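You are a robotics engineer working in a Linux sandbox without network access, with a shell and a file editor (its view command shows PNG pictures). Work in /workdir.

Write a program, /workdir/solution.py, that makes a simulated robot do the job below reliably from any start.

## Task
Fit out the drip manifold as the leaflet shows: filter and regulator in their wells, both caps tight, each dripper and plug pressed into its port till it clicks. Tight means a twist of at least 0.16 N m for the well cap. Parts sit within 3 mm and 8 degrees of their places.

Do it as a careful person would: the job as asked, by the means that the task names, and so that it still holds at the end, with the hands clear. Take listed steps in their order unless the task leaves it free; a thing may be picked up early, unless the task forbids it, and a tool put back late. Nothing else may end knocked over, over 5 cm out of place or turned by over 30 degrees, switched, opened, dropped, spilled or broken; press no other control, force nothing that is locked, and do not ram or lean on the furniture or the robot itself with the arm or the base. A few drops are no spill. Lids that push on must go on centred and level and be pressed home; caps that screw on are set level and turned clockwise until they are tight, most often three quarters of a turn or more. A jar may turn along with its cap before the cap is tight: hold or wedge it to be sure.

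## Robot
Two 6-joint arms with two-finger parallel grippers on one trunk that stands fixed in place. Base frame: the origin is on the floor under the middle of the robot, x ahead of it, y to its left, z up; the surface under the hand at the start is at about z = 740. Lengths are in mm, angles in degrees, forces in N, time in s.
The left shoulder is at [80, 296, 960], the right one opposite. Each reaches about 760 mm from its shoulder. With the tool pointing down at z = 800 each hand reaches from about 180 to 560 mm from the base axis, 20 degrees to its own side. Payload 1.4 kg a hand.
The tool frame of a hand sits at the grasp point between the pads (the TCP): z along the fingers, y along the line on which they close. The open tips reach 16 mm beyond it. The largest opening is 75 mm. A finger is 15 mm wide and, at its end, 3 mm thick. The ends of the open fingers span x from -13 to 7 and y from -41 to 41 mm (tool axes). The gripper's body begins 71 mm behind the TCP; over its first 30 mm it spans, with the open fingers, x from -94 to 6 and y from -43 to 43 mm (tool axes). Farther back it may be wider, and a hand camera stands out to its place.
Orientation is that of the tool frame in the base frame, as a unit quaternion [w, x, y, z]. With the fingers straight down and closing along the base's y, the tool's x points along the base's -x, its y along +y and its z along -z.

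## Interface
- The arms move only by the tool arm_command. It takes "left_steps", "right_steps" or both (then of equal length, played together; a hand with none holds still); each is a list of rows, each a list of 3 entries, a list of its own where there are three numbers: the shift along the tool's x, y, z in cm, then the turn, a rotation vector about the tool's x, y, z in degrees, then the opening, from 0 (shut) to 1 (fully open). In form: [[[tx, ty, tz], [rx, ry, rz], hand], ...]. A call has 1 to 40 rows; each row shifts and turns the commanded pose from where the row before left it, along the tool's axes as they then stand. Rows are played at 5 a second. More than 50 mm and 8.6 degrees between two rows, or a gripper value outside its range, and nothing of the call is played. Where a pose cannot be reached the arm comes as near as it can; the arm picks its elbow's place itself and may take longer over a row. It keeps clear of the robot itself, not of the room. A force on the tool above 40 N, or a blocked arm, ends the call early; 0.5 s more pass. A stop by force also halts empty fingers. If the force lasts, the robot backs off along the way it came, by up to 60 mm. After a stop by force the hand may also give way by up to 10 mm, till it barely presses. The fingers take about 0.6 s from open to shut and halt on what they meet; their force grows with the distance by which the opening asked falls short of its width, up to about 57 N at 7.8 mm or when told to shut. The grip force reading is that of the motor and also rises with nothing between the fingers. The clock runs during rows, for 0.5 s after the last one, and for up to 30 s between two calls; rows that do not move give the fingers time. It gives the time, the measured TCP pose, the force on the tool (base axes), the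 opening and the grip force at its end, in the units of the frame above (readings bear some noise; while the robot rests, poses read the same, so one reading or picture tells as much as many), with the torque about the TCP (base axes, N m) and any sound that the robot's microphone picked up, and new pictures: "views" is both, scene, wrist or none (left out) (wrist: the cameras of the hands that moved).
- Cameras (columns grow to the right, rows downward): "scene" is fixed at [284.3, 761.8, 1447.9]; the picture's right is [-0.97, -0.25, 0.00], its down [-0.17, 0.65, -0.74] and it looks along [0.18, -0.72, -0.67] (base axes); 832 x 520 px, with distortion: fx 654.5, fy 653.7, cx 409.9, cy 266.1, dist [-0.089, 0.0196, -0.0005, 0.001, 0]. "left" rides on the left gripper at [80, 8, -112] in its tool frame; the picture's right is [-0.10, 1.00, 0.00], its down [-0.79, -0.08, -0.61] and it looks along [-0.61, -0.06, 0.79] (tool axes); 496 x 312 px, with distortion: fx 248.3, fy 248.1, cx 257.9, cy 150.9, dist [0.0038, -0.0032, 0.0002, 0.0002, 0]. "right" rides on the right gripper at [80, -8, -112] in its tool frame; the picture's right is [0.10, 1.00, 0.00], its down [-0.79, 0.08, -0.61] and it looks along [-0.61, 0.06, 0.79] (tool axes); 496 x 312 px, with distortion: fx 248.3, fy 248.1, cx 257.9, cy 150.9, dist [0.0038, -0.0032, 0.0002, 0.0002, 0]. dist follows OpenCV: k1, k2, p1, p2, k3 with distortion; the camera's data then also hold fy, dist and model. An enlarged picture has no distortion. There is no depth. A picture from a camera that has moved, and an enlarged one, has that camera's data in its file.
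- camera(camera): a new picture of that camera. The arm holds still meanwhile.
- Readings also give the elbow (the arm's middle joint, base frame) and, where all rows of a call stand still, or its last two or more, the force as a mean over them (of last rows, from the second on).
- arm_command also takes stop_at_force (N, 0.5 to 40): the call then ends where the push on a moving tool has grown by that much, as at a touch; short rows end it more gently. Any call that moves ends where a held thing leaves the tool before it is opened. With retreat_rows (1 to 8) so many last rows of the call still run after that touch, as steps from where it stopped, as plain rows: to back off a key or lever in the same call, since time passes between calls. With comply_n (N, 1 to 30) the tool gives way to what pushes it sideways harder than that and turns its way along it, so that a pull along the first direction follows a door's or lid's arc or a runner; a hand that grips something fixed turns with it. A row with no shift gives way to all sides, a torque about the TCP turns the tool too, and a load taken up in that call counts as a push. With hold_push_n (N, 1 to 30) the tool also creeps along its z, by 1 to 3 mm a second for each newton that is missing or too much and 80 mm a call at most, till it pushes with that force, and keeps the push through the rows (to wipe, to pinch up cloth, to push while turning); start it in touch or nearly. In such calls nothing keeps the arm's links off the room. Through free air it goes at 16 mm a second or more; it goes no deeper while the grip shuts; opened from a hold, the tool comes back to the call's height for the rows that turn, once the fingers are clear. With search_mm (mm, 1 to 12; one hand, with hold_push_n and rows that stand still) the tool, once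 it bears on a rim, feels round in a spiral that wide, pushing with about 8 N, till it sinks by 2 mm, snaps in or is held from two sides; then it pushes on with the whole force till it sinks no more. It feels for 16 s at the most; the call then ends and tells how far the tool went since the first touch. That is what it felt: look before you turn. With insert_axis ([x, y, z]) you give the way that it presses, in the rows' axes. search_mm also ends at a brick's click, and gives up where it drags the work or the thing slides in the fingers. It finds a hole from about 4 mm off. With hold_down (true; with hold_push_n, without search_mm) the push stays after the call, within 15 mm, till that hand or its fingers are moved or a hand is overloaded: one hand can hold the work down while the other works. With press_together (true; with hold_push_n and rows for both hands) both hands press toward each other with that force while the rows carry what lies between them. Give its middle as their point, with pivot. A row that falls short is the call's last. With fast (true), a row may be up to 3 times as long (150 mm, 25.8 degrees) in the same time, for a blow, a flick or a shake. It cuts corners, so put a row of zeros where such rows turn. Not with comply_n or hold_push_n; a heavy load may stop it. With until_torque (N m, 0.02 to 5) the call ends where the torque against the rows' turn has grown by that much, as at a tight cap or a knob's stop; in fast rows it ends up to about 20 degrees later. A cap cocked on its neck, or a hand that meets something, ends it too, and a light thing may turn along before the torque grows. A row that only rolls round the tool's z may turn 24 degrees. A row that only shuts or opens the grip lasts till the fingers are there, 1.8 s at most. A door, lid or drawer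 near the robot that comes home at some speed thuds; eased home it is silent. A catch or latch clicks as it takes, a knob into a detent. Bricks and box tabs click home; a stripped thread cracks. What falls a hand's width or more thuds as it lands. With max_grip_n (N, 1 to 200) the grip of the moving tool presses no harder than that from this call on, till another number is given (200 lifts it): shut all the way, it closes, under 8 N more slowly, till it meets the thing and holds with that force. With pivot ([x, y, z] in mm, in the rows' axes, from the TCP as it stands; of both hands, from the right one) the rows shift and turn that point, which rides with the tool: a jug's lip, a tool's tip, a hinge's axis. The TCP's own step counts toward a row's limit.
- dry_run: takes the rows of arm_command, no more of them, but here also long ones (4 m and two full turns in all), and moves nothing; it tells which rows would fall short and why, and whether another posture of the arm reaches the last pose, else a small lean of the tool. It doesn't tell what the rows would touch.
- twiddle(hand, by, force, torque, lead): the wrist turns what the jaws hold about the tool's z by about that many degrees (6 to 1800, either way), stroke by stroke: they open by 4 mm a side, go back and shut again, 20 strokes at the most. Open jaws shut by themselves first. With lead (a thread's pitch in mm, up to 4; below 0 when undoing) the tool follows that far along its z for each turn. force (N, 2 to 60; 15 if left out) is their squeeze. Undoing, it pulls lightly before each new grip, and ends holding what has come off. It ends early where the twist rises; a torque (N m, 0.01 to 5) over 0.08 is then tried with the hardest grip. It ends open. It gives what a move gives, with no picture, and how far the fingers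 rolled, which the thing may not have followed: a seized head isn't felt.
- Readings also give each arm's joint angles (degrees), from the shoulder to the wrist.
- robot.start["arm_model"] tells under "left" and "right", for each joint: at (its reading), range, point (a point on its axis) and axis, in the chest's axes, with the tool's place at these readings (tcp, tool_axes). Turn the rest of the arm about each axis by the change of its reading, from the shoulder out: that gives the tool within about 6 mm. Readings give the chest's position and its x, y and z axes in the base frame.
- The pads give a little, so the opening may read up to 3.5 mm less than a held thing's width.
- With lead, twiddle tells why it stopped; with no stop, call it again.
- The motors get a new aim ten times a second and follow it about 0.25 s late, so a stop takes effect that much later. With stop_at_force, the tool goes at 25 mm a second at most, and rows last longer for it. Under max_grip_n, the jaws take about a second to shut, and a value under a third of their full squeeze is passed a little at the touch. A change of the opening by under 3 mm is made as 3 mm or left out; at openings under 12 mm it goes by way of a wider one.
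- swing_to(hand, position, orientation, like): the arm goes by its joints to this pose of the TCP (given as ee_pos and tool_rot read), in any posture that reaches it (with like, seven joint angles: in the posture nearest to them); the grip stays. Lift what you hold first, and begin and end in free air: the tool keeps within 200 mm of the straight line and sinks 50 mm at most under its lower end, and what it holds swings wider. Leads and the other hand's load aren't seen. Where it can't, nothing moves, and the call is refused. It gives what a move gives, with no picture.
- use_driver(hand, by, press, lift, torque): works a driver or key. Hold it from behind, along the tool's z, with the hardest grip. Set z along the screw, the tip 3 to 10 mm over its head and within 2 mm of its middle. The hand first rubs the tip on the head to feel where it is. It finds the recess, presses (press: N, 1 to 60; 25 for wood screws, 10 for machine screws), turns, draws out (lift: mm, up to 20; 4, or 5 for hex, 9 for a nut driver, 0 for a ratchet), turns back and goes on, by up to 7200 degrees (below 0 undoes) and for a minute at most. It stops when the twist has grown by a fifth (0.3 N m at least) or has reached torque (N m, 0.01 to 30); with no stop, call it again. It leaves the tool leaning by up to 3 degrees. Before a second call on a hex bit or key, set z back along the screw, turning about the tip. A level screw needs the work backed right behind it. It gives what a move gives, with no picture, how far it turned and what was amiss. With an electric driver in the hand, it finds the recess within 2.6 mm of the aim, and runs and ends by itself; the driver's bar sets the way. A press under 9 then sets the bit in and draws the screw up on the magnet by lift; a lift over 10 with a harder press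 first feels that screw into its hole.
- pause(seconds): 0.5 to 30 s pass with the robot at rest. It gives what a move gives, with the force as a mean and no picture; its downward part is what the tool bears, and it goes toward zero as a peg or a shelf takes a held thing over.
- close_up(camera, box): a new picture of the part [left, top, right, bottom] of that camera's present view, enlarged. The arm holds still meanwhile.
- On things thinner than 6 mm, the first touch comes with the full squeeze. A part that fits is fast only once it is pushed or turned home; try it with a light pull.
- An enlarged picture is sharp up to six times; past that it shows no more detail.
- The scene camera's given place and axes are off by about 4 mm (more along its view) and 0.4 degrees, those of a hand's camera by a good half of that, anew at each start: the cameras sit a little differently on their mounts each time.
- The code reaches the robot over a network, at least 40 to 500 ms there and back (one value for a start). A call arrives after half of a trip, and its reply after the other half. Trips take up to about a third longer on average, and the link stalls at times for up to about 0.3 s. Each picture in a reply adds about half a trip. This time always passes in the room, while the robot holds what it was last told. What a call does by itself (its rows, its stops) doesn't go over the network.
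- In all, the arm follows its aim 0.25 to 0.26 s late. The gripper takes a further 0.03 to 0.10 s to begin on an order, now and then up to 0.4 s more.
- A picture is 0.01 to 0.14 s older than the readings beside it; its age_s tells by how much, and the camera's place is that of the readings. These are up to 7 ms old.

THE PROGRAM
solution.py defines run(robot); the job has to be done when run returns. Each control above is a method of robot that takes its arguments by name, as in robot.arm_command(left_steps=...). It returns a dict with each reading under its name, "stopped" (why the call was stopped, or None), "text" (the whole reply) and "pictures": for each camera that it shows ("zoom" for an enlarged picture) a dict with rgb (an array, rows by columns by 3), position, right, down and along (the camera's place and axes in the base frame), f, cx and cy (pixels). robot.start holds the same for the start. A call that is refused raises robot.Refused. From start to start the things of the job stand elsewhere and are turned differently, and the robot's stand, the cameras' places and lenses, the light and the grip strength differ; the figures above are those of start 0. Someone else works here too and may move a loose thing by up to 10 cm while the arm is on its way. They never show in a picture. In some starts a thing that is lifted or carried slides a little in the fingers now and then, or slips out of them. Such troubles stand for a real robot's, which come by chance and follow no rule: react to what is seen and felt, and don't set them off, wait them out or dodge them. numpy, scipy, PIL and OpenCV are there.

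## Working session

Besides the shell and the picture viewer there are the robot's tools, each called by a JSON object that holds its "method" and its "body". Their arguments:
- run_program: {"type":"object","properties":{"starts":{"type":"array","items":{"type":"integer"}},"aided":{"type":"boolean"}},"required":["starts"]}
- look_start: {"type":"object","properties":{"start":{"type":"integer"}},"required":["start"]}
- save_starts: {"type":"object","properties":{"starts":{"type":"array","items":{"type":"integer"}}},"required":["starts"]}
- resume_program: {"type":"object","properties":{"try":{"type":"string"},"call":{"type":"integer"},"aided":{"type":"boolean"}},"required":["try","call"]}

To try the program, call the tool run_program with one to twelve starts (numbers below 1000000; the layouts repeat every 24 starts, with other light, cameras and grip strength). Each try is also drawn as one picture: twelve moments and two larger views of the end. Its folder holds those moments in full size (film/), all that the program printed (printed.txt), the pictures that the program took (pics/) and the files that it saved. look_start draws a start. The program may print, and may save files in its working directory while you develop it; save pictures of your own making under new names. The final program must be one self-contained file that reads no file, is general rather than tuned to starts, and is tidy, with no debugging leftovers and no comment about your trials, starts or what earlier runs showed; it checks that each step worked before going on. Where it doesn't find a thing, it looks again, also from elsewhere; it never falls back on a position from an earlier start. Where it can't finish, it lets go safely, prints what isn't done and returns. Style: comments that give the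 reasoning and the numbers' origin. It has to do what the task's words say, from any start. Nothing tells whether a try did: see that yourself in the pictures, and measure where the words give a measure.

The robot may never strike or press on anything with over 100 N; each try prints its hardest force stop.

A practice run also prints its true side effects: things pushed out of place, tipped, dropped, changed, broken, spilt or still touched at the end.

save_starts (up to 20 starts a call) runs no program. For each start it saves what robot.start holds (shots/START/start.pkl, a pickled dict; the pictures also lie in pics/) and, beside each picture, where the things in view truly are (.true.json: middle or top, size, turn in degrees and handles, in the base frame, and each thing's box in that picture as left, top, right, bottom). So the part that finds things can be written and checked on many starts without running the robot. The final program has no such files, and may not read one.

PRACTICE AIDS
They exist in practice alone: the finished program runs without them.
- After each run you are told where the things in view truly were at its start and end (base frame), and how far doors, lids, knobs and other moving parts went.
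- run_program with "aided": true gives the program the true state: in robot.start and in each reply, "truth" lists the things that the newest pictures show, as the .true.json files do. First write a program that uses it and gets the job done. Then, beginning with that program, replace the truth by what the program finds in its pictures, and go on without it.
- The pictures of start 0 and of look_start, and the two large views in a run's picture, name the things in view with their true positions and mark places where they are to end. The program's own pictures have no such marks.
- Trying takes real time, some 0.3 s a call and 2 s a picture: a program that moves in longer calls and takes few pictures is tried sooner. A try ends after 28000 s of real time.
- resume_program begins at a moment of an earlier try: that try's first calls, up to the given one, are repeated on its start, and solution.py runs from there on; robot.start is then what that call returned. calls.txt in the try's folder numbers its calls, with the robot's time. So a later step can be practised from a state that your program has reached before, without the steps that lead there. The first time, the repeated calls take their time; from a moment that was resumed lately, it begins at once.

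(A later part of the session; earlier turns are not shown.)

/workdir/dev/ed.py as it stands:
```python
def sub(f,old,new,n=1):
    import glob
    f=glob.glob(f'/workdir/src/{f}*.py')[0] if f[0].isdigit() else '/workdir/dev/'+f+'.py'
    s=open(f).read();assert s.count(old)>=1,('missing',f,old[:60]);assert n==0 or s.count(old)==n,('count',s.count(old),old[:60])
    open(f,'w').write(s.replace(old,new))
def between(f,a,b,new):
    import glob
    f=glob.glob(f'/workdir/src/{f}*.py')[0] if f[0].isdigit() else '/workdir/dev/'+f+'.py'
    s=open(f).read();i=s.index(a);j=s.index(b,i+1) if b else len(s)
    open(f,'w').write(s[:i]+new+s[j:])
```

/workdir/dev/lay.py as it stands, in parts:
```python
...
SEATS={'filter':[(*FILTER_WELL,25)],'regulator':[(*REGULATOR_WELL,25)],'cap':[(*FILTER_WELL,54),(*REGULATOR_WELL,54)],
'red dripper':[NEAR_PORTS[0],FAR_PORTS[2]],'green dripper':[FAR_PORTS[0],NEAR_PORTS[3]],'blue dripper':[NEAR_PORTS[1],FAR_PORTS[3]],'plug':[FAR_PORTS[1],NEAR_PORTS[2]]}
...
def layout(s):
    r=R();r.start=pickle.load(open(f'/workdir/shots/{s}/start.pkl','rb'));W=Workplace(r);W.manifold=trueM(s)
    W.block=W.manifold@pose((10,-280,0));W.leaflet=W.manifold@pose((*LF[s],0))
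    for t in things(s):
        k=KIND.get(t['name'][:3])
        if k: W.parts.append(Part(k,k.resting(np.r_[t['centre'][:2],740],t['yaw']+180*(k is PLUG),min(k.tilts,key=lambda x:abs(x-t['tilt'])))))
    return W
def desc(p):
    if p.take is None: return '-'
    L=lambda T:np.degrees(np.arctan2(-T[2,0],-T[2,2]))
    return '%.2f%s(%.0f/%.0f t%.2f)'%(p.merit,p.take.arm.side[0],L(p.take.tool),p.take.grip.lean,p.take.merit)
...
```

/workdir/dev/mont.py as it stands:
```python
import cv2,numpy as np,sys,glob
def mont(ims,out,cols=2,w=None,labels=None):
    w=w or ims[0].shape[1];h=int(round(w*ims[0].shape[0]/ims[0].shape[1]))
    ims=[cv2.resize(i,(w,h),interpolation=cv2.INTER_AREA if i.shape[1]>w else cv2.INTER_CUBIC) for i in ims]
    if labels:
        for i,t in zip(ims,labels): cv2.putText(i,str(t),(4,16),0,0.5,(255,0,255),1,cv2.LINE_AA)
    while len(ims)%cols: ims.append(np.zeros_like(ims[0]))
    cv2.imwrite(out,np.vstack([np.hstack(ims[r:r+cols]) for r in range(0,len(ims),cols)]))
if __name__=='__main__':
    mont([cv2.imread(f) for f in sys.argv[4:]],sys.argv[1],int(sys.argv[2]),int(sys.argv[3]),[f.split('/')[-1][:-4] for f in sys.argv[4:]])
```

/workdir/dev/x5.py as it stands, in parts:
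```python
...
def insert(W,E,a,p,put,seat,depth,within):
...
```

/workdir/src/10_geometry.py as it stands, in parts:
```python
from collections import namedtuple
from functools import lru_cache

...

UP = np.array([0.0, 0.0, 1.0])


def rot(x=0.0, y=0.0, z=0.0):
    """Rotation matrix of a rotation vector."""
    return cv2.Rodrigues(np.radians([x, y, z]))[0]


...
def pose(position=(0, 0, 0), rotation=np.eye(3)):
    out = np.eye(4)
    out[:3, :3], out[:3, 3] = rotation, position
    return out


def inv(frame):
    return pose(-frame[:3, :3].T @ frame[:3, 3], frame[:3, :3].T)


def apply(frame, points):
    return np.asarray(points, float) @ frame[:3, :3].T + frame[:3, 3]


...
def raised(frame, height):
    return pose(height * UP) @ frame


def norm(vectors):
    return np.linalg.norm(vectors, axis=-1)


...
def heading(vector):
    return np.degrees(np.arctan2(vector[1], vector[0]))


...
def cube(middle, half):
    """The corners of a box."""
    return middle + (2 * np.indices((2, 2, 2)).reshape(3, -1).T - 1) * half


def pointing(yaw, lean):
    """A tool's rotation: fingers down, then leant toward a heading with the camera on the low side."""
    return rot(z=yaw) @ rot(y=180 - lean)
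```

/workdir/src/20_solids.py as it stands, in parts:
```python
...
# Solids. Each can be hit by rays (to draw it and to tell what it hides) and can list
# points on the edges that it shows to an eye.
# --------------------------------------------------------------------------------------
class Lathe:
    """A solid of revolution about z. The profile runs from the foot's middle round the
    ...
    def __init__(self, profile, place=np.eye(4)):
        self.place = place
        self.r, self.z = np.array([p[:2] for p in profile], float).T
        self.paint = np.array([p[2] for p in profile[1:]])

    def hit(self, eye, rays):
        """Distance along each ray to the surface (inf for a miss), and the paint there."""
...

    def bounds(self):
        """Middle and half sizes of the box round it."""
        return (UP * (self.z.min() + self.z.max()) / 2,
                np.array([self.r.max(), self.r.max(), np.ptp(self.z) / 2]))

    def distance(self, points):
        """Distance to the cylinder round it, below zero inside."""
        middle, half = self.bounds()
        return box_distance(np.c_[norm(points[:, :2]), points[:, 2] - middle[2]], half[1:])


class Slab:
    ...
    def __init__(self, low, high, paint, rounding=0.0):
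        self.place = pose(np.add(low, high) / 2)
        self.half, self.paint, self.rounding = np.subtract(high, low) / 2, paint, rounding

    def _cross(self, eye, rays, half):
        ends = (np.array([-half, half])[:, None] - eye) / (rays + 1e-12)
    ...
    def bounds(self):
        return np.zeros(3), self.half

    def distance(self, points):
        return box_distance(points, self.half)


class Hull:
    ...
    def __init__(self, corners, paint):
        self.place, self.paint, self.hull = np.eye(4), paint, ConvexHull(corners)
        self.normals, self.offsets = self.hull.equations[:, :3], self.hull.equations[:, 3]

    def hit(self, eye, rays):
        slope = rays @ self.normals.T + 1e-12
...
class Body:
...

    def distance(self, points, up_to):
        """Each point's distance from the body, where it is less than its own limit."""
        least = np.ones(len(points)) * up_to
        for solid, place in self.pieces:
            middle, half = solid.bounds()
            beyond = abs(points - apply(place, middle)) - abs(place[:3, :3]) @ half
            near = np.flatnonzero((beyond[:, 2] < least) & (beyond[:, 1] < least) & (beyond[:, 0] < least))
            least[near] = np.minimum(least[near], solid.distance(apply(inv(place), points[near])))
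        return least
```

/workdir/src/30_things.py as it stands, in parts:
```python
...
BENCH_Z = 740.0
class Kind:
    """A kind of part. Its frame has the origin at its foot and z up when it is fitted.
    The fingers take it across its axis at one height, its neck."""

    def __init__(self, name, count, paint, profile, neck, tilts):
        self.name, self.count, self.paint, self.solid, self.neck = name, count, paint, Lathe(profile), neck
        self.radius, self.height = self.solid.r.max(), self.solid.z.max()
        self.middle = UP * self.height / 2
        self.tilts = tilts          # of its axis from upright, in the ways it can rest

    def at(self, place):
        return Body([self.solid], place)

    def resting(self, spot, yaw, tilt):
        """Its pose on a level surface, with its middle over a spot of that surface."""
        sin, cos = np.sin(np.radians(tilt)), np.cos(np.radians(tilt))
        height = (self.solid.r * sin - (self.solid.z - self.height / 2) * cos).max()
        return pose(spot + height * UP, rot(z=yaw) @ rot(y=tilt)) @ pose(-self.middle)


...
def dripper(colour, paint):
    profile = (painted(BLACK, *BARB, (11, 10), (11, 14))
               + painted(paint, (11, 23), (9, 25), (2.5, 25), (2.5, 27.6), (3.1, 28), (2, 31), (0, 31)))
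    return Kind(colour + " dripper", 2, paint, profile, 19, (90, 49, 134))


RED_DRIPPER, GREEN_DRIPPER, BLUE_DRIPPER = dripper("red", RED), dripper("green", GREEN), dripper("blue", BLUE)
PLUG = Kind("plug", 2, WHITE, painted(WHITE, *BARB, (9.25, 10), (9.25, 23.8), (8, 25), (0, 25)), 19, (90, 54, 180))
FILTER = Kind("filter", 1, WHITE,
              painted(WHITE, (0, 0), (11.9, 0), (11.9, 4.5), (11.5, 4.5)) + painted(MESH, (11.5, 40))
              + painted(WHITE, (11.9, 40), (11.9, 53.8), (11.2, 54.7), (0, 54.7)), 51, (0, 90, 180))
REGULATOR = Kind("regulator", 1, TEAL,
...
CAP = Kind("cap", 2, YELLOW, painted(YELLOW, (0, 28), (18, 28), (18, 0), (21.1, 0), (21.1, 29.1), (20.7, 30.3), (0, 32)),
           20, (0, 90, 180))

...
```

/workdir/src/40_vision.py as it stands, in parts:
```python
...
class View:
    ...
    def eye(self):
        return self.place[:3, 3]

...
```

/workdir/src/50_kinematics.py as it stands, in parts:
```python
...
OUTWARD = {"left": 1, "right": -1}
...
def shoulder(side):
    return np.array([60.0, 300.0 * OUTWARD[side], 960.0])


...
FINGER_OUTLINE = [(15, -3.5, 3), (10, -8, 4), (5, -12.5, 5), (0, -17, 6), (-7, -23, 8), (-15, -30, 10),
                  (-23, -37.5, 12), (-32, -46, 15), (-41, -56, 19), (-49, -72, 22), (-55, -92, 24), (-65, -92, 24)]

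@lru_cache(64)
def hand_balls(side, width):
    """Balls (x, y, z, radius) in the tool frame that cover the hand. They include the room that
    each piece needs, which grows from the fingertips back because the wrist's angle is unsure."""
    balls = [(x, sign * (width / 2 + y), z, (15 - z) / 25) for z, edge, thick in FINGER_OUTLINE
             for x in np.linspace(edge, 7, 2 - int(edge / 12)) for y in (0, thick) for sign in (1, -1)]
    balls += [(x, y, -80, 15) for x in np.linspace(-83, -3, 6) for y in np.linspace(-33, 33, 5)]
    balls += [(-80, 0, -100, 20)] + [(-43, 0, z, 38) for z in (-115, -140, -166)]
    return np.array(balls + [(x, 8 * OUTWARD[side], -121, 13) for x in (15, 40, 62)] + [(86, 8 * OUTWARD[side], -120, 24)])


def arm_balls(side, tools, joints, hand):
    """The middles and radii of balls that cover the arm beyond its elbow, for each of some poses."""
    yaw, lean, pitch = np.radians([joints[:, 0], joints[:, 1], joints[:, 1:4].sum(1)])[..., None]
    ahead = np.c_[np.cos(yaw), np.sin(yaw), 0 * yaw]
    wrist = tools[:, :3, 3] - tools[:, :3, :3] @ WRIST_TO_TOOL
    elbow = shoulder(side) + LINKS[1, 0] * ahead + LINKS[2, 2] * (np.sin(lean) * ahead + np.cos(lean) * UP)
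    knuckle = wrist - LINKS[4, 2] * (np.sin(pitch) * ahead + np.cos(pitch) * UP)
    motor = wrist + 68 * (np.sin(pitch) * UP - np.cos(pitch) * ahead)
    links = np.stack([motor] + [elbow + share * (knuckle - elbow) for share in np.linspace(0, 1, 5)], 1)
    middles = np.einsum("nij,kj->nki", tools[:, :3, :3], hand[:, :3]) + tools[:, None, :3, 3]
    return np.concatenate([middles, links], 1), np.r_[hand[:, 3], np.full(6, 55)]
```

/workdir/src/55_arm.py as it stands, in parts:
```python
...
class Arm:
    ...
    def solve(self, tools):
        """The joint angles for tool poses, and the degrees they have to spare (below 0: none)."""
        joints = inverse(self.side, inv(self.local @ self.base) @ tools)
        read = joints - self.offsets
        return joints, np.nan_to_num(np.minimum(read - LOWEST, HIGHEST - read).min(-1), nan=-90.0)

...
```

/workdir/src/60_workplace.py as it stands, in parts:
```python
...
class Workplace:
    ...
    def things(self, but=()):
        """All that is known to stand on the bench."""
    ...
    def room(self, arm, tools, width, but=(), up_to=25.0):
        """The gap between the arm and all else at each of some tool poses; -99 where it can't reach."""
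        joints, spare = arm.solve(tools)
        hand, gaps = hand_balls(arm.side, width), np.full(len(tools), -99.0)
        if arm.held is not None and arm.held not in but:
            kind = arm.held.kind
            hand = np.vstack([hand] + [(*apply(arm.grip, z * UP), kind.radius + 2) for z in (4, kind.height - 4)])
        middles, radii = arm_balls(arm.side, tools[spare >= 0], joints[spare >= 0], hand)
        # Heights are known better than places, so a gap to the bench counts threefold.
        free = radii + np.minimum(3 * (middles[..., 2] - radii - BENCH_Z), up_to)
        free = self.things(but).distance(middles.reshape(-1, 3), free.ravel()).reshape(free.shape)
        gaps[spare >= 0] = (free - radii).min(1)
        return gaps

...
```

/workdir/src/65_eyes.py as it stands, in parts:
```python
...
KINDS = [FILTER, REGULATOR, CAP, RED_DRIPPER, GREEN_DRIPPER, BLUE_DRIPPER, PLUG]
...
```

```bash
cd /workdir && cat > src/70_plan.py <<'EOF'
# --------------------------------------------------------------------------------------
# Planning. A part that lies on its side has to turn by a right angle on its way, so the hand
# takes it leaning one way and sets it leaning the other. Each choice has a merit: 1 where
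# there is room and reach to spare, 0 where there is none.
# --------------------------------------------------------------------------------------

Grip = namedtuple("Grip", "merit pose width lean skew")     # the pose is the part's, in the tool frame
Hold = namedtuple("Hold", "merit arm grip tool opening")    # a hand at a part that rests somewhere
Plan = namedtuple("Plan", "merit part take goal")
NO_HOLD, NO_PLAN = Hold(0.0, None, None, None, None), Plan(0.0, None, None, None)

PAD_POINTS = {(-1.5, 0, 6): 1.0, (0, 0, 8.5): 0.95, (2, 0, 10.5): 0.8}      # with their merits
SPINS = np.array([pose(rotation=rot(z=spin)) for spin in np.arange(0, 360, 7.5)])
HOVER = 40.0    # mm above a part from where the hand looks at it and goes straight down


@lru_cache
def grips(kind):
    """Square across its axis, to fit it; or askew, by two of its rims, which only serves to shift it."""
    pinches = [(1.0, neck * UP, 2 * kind.radius, 0) for neck in kind.necks]
    outline = np.array([(0, side * r, z) for r, z in zip(kind.solid.r, kind.solid.z) for side in (1, -1)])
    for skew in (-75, -60, -45, -30, -15, 15, 30, 45, 60, 75):
        turned = outline @ rot(x=skew).T
        ends = [turned[:, 1].argmin(), turned[:, 1].argmax()]
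        _, width, stagger = np.ptp(turned[ends], axis=0)
        # Rims that lie far from opposite each other let the part twist out.
        if stagger < 13 and width < 50:
            pinches.append((0.6 * (1 - stagger / 25), outline[ends].mean(0), width, skew))
    return [Grip(merit * pad_merit, pose(pad, pointing(0, lean).T @ rot(x=skew)) @ pose(-middle), width, lean, skew)
            for merit, middle, width, skew in pinches for pad, pad_merit in PAD_POINTS.items() for lean in range(-180, 180, 5)]


def merit_of(amount, ample):
    """Rises steeply from none, and still a little beyond what is ample."""
    share = np.maximum(amount, 0) / ample
    return 0.9 * np.minimum(share, 1) + 0.1 * share / (share + 1)


def ranked(choices):
    return sorted((choice for choice in choices if choice.merit > 0), key=lambda choice: -choice.merit)


def best_hold(place, arm, part, where, choice, gaps=(22, 14, 8), least=0.0):
    """The best way for a hand to be at a part with one of some grips, its fingers open by one of the gaps.
    The part is round, so the hand may be anywhere round its axis."""
    tools = where @ SPINS @ np.linalg.inv([grip.pose for grip in choice])[:, None]
    joints, spare = arm.solve(tools)
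    # On a slanting line the fingers would push a part into the bench or lift it off it.
    merits = (1 - 1.5 * tools[..., 2, 1] ** 2) * (tools[..., 2, 2] < -0.3) * [[grip.merit] for grip in choice]
    merits *= merit_of(spare + 3, 12) * merit_of(np.nan_to_num(joints[..., 2]), 55) * (spare >= 0)
    tools, merits, best = tools.reshape(-1, 4, 4), merits.ravel(), NO_HOLD
    widths, order = np.repeat([grip.width for grip in choice], len(SPINS)), np.argsort(-merits)
    # Working out the room takes time, so it is done for the most promising first, till none left can win.
    for batch in np.split(order, [6, 20, 50, *range(100, len(order), 100)]):
        for gap in gaps:
            bonus = merit_of(gap, gaps[0]) ** 0.5
            hopeful, room = batch, np.full(len(batch), 25.0)
            for height in (0, HOVER / 2, HOVER, None):
                total = merits[hopeful] * bonus * merit_of(room, 6)
                hopeful, room, total = (each[total > max(best.merit, least)] for each in (hopeful, room, total))
                if len(hopeful) and height is not None:
                    room = np.minimum(room, place.room(arm, raised(tools[hopeful], height), widths[hopeful] + gap, [part]))
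            if len(hopeful):
                i = hopeful[total.argmax()]
                best = Hold(total.max(), arm, choice[i // len(SPINS)], tools[i], widths[i] + gap)
    return best


def hold_to_set(place, arm, part, goal, grip, least=0.0):
    """A part is let go a little above its goal, and by a small opening."""
    return best_hold(place, arm, part, raised(goal, 3), [grip._replace(merit=1)], (10,), least)


def grips_at_seat(place, part, seat):
    """For each arm, the grips with which it can set a part into a seat, and how well."""
    return {arm: ranked(grip._replace(merit=grip.merit * hold_to_set(place, arm, part, seat, grip).merit)
                        for grip in grips(part.kind) if abs(grip.lean) <= 65 and not grip.skew)
            for arm in place.arms}


def best_take(place, part, where, choices):
    """The best hold of either arm, each with its own choice of grips."""
    best = NO_HOLD
    for arm, choice in choices.items():
        if choice:
            best = (ranked([best, best_hold(place, arm, part, where, choice, least=best.merit)]) + [best])[0]
    return best


def free_places(place, part):
    """Poses in which a part could rest on the bare bench, at the roomiest spots within easy reach."""
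    spots = np.array([(x, y, BENCH_Z) for x in range(280, 561, 20) for y in range(-440, 441, 20)])
    room, chosen = place.things([part]).distance(spots + 10 * UP, 70.0) - 0.05 * norm(spots[:, :2] - (400, 0)), []
    while len(chosen) < 10 and room.max() > 20:
        chosen.append(spots[room.argmax()])
        room[norm(spots - chosen[-1]) < 110] = 0
    return [part.kind.resting(spot, yaw, tilt) for spot in chosen for tilt in part.kind.tilts if tilt in (0, 90)
            for yaw in (range(0, 360, 30) if tilt else [0])]


def plan_shifting(place, part, for_seat):
    """The best way to move a part to a place where one of the grips for its seat can take it.
    The search passes over whatever can't beat the best so far by a tenth."""
    takes = ranked(best_hold(place, arm, part, part.place, [grip for grip in grips(part.kind) if grip.lean // 30 == group])
                   for arm in place.arms for group in range(-6, 6))
    onward = ranked(Plan(best_take(place, part, goal, for_seat).merit, part, None, goal) for goal in free_places(place, part))
    best = NO_PLAN
    for plan in onward:
        for take in takes:
            bound = take.merit * plan.merit
            if bound > 1.1 * best.merit:
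                merit = bound * hold_to_set(place, take.arm, part, plan.goal, take.grip, best.merit / bound).merit
                if merit > best.merit:
                    best = Plan(merit, part, take, plan.goal)
    return best


EOF
cat > /tmp/e.py <<'EOF'
import sys;sys.path.insert(0,'/workdir/dev')
from ed import *
sub('30','''    The fingers take it across its axis at one height, its neck."""''','''    The fingers take it across its axis at certain heights, its necks."""''')
sub('30',"profile, neck, tilts):","profile, necks, tilts):")
sub('30',"self.solid, self.neck = name, count, paint, Lathe(profile), neck","self.solid, self.necks = name, count, paint, Lathe(profile), necks")
sub('30',"profile, 19, (90","profile, [19], (90")
sub('30',"(0, 25)), 19, (90","(0, 25)), [19], (90")
sub('30',"(0, 54.7)), 51, (0","(0, 54.7)), [50, 32], (0",2)
sub('30',"           20, (0, 90, 180))","           [20, 27, 10], (0, 90, 180))")
between('50','@lru_cache(64)\ndef hand_balls','def arm_balls','''@lru_cache
def hand_balls(side):
    """Balls in the tool frame that cover the shut hand, as x, y, z, radius and the share of the opening
    by which they move along y. They include the room that each piece needs, which grows from the
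    fingertips back because the wrist's angle is unsure."""
    moving = [(x, sign * y, z, (15 - z) / 25, sign / 2) for z, edge, thick in FINGER_OUTLINE
              for x in np.linspace(edge, 7, 2 - int(edge / 12)) for y in (0, thick) for sign in (1, -1)]
    rail = [(x, y, -80, 15, 0) for x in np.linspace(-83, -3, 6) for y in np.linspace(-33, 33, 5)]
    motor = [(-80, 0, -100, 20, 0)] + [(-43, 0, z, 38, 0) for z in (-115, -140, -166)]
    camera = [(x, 8 * OUTWARD[side], -120, radius, 0) for x, radius in ((15, 13), (40, 13), (62, 13), (86, 21))]
    return np.array(moving + rail + motor + camera)


''')
sub('50','def arm_balls(side, tools, joints, hand):','def arm_balls(side, tools, joints, hand, widths):')
sub('50','''    middles = np.einsum("nij,kj->nki", tools[:, :3, :3], hand[:, :3]) + tools[:, None, :3, 3]
''','''    local = hand[:, :3] + widths[:, None, None] * hand[:, 4:] * [0, 1, 0]
    middles = local @ tools[:, :3, :3].transpose(0, 2, 1) + tools[:, None, :3, 3]
''')
sub('60','hand, gaps = hand_balls(arm.side, width), np.full(len(tools), -99.0)','hand, widths, gaps = hand_balls(arm.side), np.ones(len(tools)) * width, np.full(len(tools), -99.0)')
sub('60','kind.radius + 2) for','kind.radius + 2, 0) for')
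sub('60','joints[spare >= 0], hand)','joints[spare >= 0], hand, widths[spare >= 0])')
between('lay','def desc','','''def desc(h):
    if h is None or h.arm is None: return '-'
    T=h.tool
    return '%.2f%s(L%.0f sl%.0f g%.0f sk%.0f e%.0f room%.1f)'%(h.merit,h.arm.side[0],np.degrees(np.arctan2(-T[2,0],-T[2,2])),np.degrees(np.arcsin(T[2,1])),h.grip.lean,h.grip.skew,h.arm.solve(T)[0][2],W.room(h.arm,T[None],h.opening,[p])[0])
if __name__=='__main__':
  for s in map(int,sys.argv[1:]):
    W=layout(s);t0=time.time();o=[];P0=[p.place for p in W.parts]
    for k in KINDS:
        for p,st in zip([p for p in W.parts if p.kind is k],SEATS[k.name]):
            seat=W.manifold@pose((*st,41.5)[:3]);puts=grips_at_seat(W,p,seat);h=best_take(W,p,p.place,puts);d=k.name[:3]+' '+desc(h);m=h.merit;c='%.0f'%(10*m)
            if m<.3:
                sh=plan_shifting(W,p,puts);d+=' S%.2f '%sh.merit+desc(sh.take);m=max(m,sh.merit);c='S%.0f'%(10*m)
            if m<.2:
                P1=[x.place for x in W.parts]
                for x,y in zip(W.parts,P0):x.place=y
                sh=plan_shifting(W,p,puts);d+=' E%.2f '%sh.merit+desc(sh.take);m=max(m,sh.merit);c='E%.0f'%(10*m)
                for x,y in zip(W.parts,P1):x.place=y
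            o.append('\\n   '+d+' at %s'%p.middle[:2].round() if m<.15 else c)
            p.place=seat
    print(s,'%.0fs'%(time.time()-t0),' '.join(sorted(o,key=lambda x:len(x)>3)),flush=True)
''')
EOF
python /tmp/e.py; export OMP_NUM_THREADS=1 OPENBLAS_NUM_THREADS=1; cd dev; (timeout 560 python lay.py 0 1 2 3 4 5 6 7 8 9 10 11 > /tmp/a & timeout 560 python lay.py 12 13 14 15 16 17 18 19 20 21 22 23 >/tmp/b; wait); cat /tmp/a /tmp/b
```

```text
0 127s 7 7 8 8 6 7 6 S3 S6 S3 5 
   plu - S0.07 0.12r(L0 sl-15 g-180 sk75 e102 room2.1) E0.07 0.12r(L0 sl-15 g-180 sk75 e102 room2.1) at [398. -41.]
1 98s 7 7 8 8 S3 8 S6 6 S2 S6 S4 S4
2 96s 7 6 8 8 6 S6 4 6 S4 S6 S4 S2
3 66s 7 7 8 8 7 4 S3 8 4 6 S2 S3
4 57s 7 6 8 8 7 3 5 S5 8 S3 7 S5
5 72s 6 6 8 8 S6 5 4 6 6 S5 S2 4
12 116s 7 7 8 8 8 S2 S6 S6 8 S5 S2 S5
13 96s 6 7 8 8 6 S5 S6 3 8 S3 E2 7
14 70s 7 7 8 8 6 6 S5 6 5 S2 6 S2
15 64s 7 7 8 8 4 3 S6 6 S3 3 S2 7
16 78s 7 6 8 8 S5 6 S3 S6 8 8 6 S2
17 104s 7 7 8 8 6 S6 S5 8 7 5 S2 
   red - S0.15 0.21r(L18 sl2 g115 sk-75 e46 room4.4) E0.15 0.21r(L18 sl2 g115 sk-75 e46 room4.4) at [ 571. -105.]
```

```bash
cd /workdir && cat > /tmp/e.py <<'EOF'
import sys;sys.path.insert(0,'/workdir/dev')
from ed import *
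between('70','    tools = where @ SPINS @ np.linalg','def hold_to_set','''    tools = (where @ SPINS @ np.linalg.inv([grip.pose for grip in choice])[:, None]).reshape(-1, 4, 4)
    merits, widths = np.repeat([(grip.merit, grip.width) for grip in choice], len(SPINS), axis=0).T
    # On a slanting line the fingers would push a part into the bench or lift it off it.
    merits *= (1 - 1.5 * tools[:, 2, 1] ** 2) * (tools[:, 2, 2] < -0.3)
    left = np.flatnonzero(merits > least)
    joints, spare = arm.solve(tools[left])
    merits[left] *= merit_of(spare + 3, 12) * merit_of(np.nan_to_num(joints[:, 2]), 55) * (spare >= 0)
    left, best, count = left[np.argsort(-merits[left])], NO_HOLD, 8
    # Working out the room takes time, so it is done for the most promising first, till none left can win.
    while len(left) and merits[left[0]] > least:
        batch, left, count = left[:count], left[count:], min(2 * count, 200)
        for gap in gaps:
            bonus = merit_of(gap, gaps[0]) ** 0.5
            hopeful, room = batch, np.full(len(batch), 12.0)
            for height in (0, HOVER / 2, HOVER, None):
                total = merits[hopeful] * bonus * merit_of(room, 6)
                hopeful, room, total = (each[total > least] for each in (hopeful, room, total))
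                if len(hopeful) and height is not None:
                    room = np.minimum(room, place.room(arm, raised(tools[hopeful], height), widths[hopeful] + gap, [part], 12))
            if len(hopeful):
                i, least = hopeful[total.argmax()], 1.02 * total.max()
                best = Hold(total.max(), arm, choice[i // len(SPINS)], tools[i], widths[i] + gap)
    return best


''')
between('20','    def distance(self, points, up_to):','','''    @cached_property
    def boxes(self):
        """The low and the high corner of the box round each solid."""
        corners = np.array([apply(place, cube(*solid.bounds())) for solid, place in self.pieces])
        return corners.min(1), corners.max(1)

    def distance(self, points, up_to):
        """Each point's distance from the body, where it is less than its own limit."""
        least = np.ones(len(points)) * up_to
        lows, highs = np.ascontiguousarray([points.T - least, points.T + least])
        close = (self.boxes[0] < highs.max(1, initial=-1e6)) & (self.boxes[1] > lows.min(1, initial=1e6))
        for i in np.flatnonzero(close.all(1)):
            near = np.flatnonzero(((self.boxes[0][i, :, None] < highs) & (self.boxes[1][i, :, None] > lows)).all(0))
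            if len(near):
                solid, place = self.pieces[i]
                least[near] = np.minimum(least[near], solid.distance(apply(inv(place), points[near])))
        return least


''')
sub('10','import lru_cache','import cached_property, lru_cache')
sub('10','''    return middle + (2 * np.indices((2, 2, 2)).reshape(3, -1).T - 1) * half''','''    return middle + CORNERS * half''')
sub('10','UP = np.array([0.0, 0.0, 1.0])\n','UP = np.array([0.0, 0.0, 1.0])\nCORNERS = 2 * np.indices((2, 2, 2)).reshape(3, -1).T - 1\n')
EOF
python /tmp/e.py; export OMP_NUM_THREADS=1 OPENBLAS_NUM_THREADS=1; cd dev; python -m cProfile -s cumtime lay.py 0 | head -40
```

```text
0 35s 7 7 8 8 6 7 6 S3 S6 S3 5 
   plu - S0.07 0.12r(L0 sl-15 g-180 sk75 e102 room2.1) E0.07 0.12r(L0 sl-15 g-180 sk75 e102 room2.1) at [398. -41.]
         26943483 function calls (26840228 primitive calls) in 35.863 seconds

   Ordered by: cumulative time

   ncalls  tottime  percall  cumtime  percall filename:lineno(function)
    521/1    0.004    0.000   35.869   35.869 {built-in method builtins.exec}
        1    0.002    0.002   35.869   35.869 lay.py:1(<module>)
     4683    0.813    0.000   34.969    0.007 70_plan.py:43(best_hold)
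86737/2809    0.038    0.000   34.513    0.012 {built-in method builtins.sorted}
  1258/58    0.002    0.000   34.512    0.595 70_plan.py:39(ranked)
4328/2428    0.004    0.000   34.510    0.014 70_plan.py:40(<genexpr>)
    16668    0.750    0.000   31.725    0.002 60_workplace.py:30(room)
        5    0.001    0.000   24.280    4.856 70_plan.py:103(plan_shifting)
    16673    4.320    0.000   21.848    0.001 20_solids.py:189(distance)
      612    0.006    0.000   13.090    0.021 70_plan.py:83(best_take)
      605    0.002    0.000   12.717    0.021 70_plan.py:108(<genexpr>)
      125    0.016    0.000   11.346    0.091 70_plan.py:106(<genexpr>)
       12    0.000    0.000   10.732    0.894 70_plan.py:76(grips_at_seat)
     3339    0.009    0.000   10.599    0.003 70_plan.py:71(hold_to_set)
     2940    0.013    0.000   10.444    0.004 70_plan.py:78(<genexpr>)
    16673    0.026    0.000    9.364    0.001 functools.py:1009(__get__)
    16673    0.560    0.000    9.333    0.001 20_solids.py:183(boxes)
   435653    1.394    0.000    5.742    0.000 20_solids.py:53(bounds)
  3311315    5.338    0.000    5.338    0.000 {method 'reduce' of 'numpy.ufunc' objects}
    16668    3.723    0.000    4.649    0.000 50_kinematics.py:93(arm_balls)
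    21366    0.277    0.000    4.470    0.000 55_arm.py:62(solve)
    21366    1.337    0.000    3.550    0.000 50_kinematics.py:28(inverse)
    52174    0.161    0.000    3.237    0.000 20_solids.py:58(distance)
  1427168    0.421    0.000    3.056    0.000 {method 'max' of 'numpy.ndarray' objects}
  1427173    0.265    0.000    2.635    0.000 _methods.py:41(_amax)
    80470    0.572    0.000    2.315    0.000 20_solids.py:136(box_distance)
   730985    2.139    0.000    2.250    0.000 10_geometry.py:38(apply)
   196797    0.145    0.000    1.758    0.000 10_geometry.py:51(norm)
   196797    0.752    0.000    1.592    0.000 _linalg.py:2623(norm)
   435723    0.240    0.000    1.573    0.000 fromnumeric.py:2962(ptp)
   211365    0.237    0.000    1.356    0.000 numeric.py:680(flatnonzero)
   650247    1.345    0.000    1.345    0.000 10_geometry.py:81(cube)
   435723    0.513    0.000    1.334    0.000 _methods.py:234(_ptp)
```

```bash
cd /workdir && cat > /tmp/e.py <<'EOF'
import sys;sys.path.insert(0,'/workdir/dev')
from ed import *
sub('20','''    def bounds(self):
        """Middle and half sizes of the box round it."""
        return (UP * (self.z.min() + self.z.max()) / 2,
                np.array([self.r.max(), self.r.max(), np.ptp(self.z) / 2]))

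''','')
sub('20','''        self.paint = np.array([p[2] for p in profile[1:]])
''','''        self.paint = np.array([p[2] for p in profile[1:]])
        self.bounds = UP * (self.z.min() + self.z.max()) / 2, np.array([self.r.max(), self.r.max(), np.ptp(self.z) / 2])
''')
sub('20','''    def bounds(self):
        return np.zeros(3), self.half

''','')
sub('20','''np.subtract(high, low) / 2, paint, rounding
''','''np.subtract(high, low) / 2, paint, rounding
        self.bounds = np.zeros(3), self.half
''')
sub('20','''    def bounds(self):
        low, high = self.hull.min_bound, self.hull.max_bound
        return (low + high) / 2, (high - low) / 2

''','')
sub('20','''self.hull.equations[:, 3]
''','''self.hull.equations[:, 3]
        self.bounds = (self.hull.min_bound + self.hull.max_bound) / 2, np.ptp(corners, axis=0) / 2
''')
sub('20','.bounds()','.bounds',0)
sub('20','''        corners = np.array([apply(place, cube(*solid.bounds)) for solid, place in self.pieces])
        return corners.min(1), corners.max(1)''','''        bounds, places = map(np.array, zip(*[(solid.bounds, place[:3]) for solid, place in self.pieces]))
        corners = places[..., :3] @ cube(bounds[:, :1], bounds[:, 1:]).transpose(0, 2, 1) + places[..., 3:]
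        return corners.min(2), corners.max(2)''')
sub('20','''# points on the edges that it shows to an eye.''','''# points on the edges that it shows to an eye. Its bounds are the middle and the half sizes
# of the box round it.''')
EOF
python /tmp/e.py; export OMP_NUM_THREADS=1 OPENBLAS_NUM_THREADS=1; cd dev; (timeout 560 python lay.py 6 7 8 9 10 11 > /tmp/a & timeout 560 python lay.py 18 19 20 21 22 23 >/tmp/b; wait); cat /tmp/a /tmp/b
```

```text
6 15s 6 7 8 8 6 S4 S3 S2 5 6 S5 7
7 18s 7 7 8 8 8 8 S2 S3 4 S6 S3 S4
8 11s 7 6 8 8 7 8 S3 8 S6 4 6 S5
9 16s 7 6 8 8 5 S6 S5 S4 S3 S3 S5 7
10 13s 7 7 8 8 S4 6 S6 S6 3 4 S2 S3
11 17s 7 7 8 8 S2 8 S3 S3 S3 S3 7 
   plu - S0.00 - E0.00 - at [727. -70.]
18 20s 7 7 8 8 S3 6 5 S6 S3 7 S3 E2
19 16s 7 7 8 8 8 S3 S3 S5 4 8 S3 7
20 15s 7 7 8 8 S3 S3 S4 8 S4 5 S5
21 17s 7 6 8 8 6 S3 S6 S3 S5 S6 7 
   plu - S0.14 0.23r(L50 sl0 g140 sk-75 e37 room7.6) E0.14 0.23r(L50 sl0 g140 sk-75 e37 room7.6) at [ 747. -338.]
22 11s 7 7 8 8 8 S4 6 S3 6 S5 7
23 16s 7 7 8 S2 5 S5 S3 8 6 S5 6 
   cap - S0.00 - E0.00 - at [778. 327.]
```

```bash
cd /workdir/dev; export OMP_NUM_THREADS=1 OPENBLAS_NUM_THREADS=1; cat > t7.py <<'EOF'
from lay import *
for s,xy in ((11,(727,-70)),(23,(778,327)),(21,(747,-338))):
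    W=layout(s);p=min(W.parts,key=lambda p:norm(p.middle[:2]-xy));a=min(W.arms,key=lambda a:norm(p.middle-shoulder(a.side)))
    print(s,W.manifold[:2,3],W.leaflet[:2,3],p.middle,heading(p.place[:,2]),norm((p.middle-shoulder(a.side))[:2]),W.things([p]).distance(p.middle[None],200.),W.robot.start['chest position'])
    G=grips(p.kind);T=(p.place@SPINS@np.linalg.inv([g.pose for g in G])[:,None]).reshape(-1,4,4)
    j,sp=a.solve(T);ok=(sp>=0)&(T[:,2,2]<-.1)&(abs(T[:,2,1])<.8);print(ok.sum())
    T=T[ok];j=j[ok];r=W.room(a,T,np.repeat([g.width for g in G],len(SPINS))[ok]+8,[p])
    for i in np.argsort(-r)[:4]: print(r[i],j[i],np.degrees(np.arccos(-T[i,2,2])),np.degrees(np.arcsin(T[i,2,1])),W.room(a,raised(T[i:i+1],40),30,[p]))
EOF
python t7.py; rm -f ../v/a.jpg; python mont.py ../v/a.jpg 2 832 ../shots/11/pics/000_scene.png ../shots/23/pics/000_scene.png
```

```text
11 [480. 200.] [711. 322.] [727.   -70.   749.25] 121.0 705.5416359081865 [60.57] [-0.0, 0.0, 959.9]
2609
-9.681797933169037 [17.76 84.23 31.85 10.74 -3.46 35.08] 53.25300929272148 25.49671419766112 [25.]
-11.475337325157511 [ 16.94  83.56  33.89   9.09  13.98 -23.11] 54.70683017389871 -10.545290589499555 [25.]
-12.963821619269083 [14.33 84.3  34.5   5.72 10.28 35.52] 56.11334323948005 34.1239809199947 [25.]
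-13.29531849001296 [ 18.08  81.93  38.02   5.4    9.29 -22.38] 55.179694257007135 -12.952539642222357 [25.]
23 [480. 100.] [719.  28.] [778. 327. 756.] 0.0 718.5074808239647 [89.] [0.1, 0.0, 960.1]
332
-4.488401753678545 [  5.23  84.66  30.79   5.71 -14.86   8.81] 60.00000000000001 0.0 [25.]
-4.488401753678545 [ 3.62 82.1  36.31  1.85 -7.03  4.08] 60.00000000000001 0.0 [25.]
-4.488401753678545 [ 1.97 81.49 37.62  0.88  0.9  -0.52] 60.00000000000001 0.0 [25.]
-4.488401753678545 [ 0.32 82.47 35.5   2.42  8.81 -5.13] 60.000000000000036 0.0 [25.]
21 [ 480. -100.] [731. -77.] [ 747.   -338.    749.25] 61.0 688.0501435215315 [51.] [0.1, -0.0, 960.1]
3277
7.5817006224471015 [-1.08 80.29 36.79 13.65 -9.86  8.39] 50.00000000000001 3.3162730034091196e-15 [24.52]
6.691753287445522 [-1.68 83.76 28.21 20.75 -7.89  9.84] 47.78248871076942 1.9359724557994626 [-99.]
5.869842434528323 [-1.92 78.5  40.8  10.48 -7.26 10.98] 50.59523017357326 3.840965716258132 [25.]
5.060902440109203 [-2.44 81.27 33.68 16.86 -5.67 12.66] 48.44513149542118 5.6842237862084595 [25.]
```

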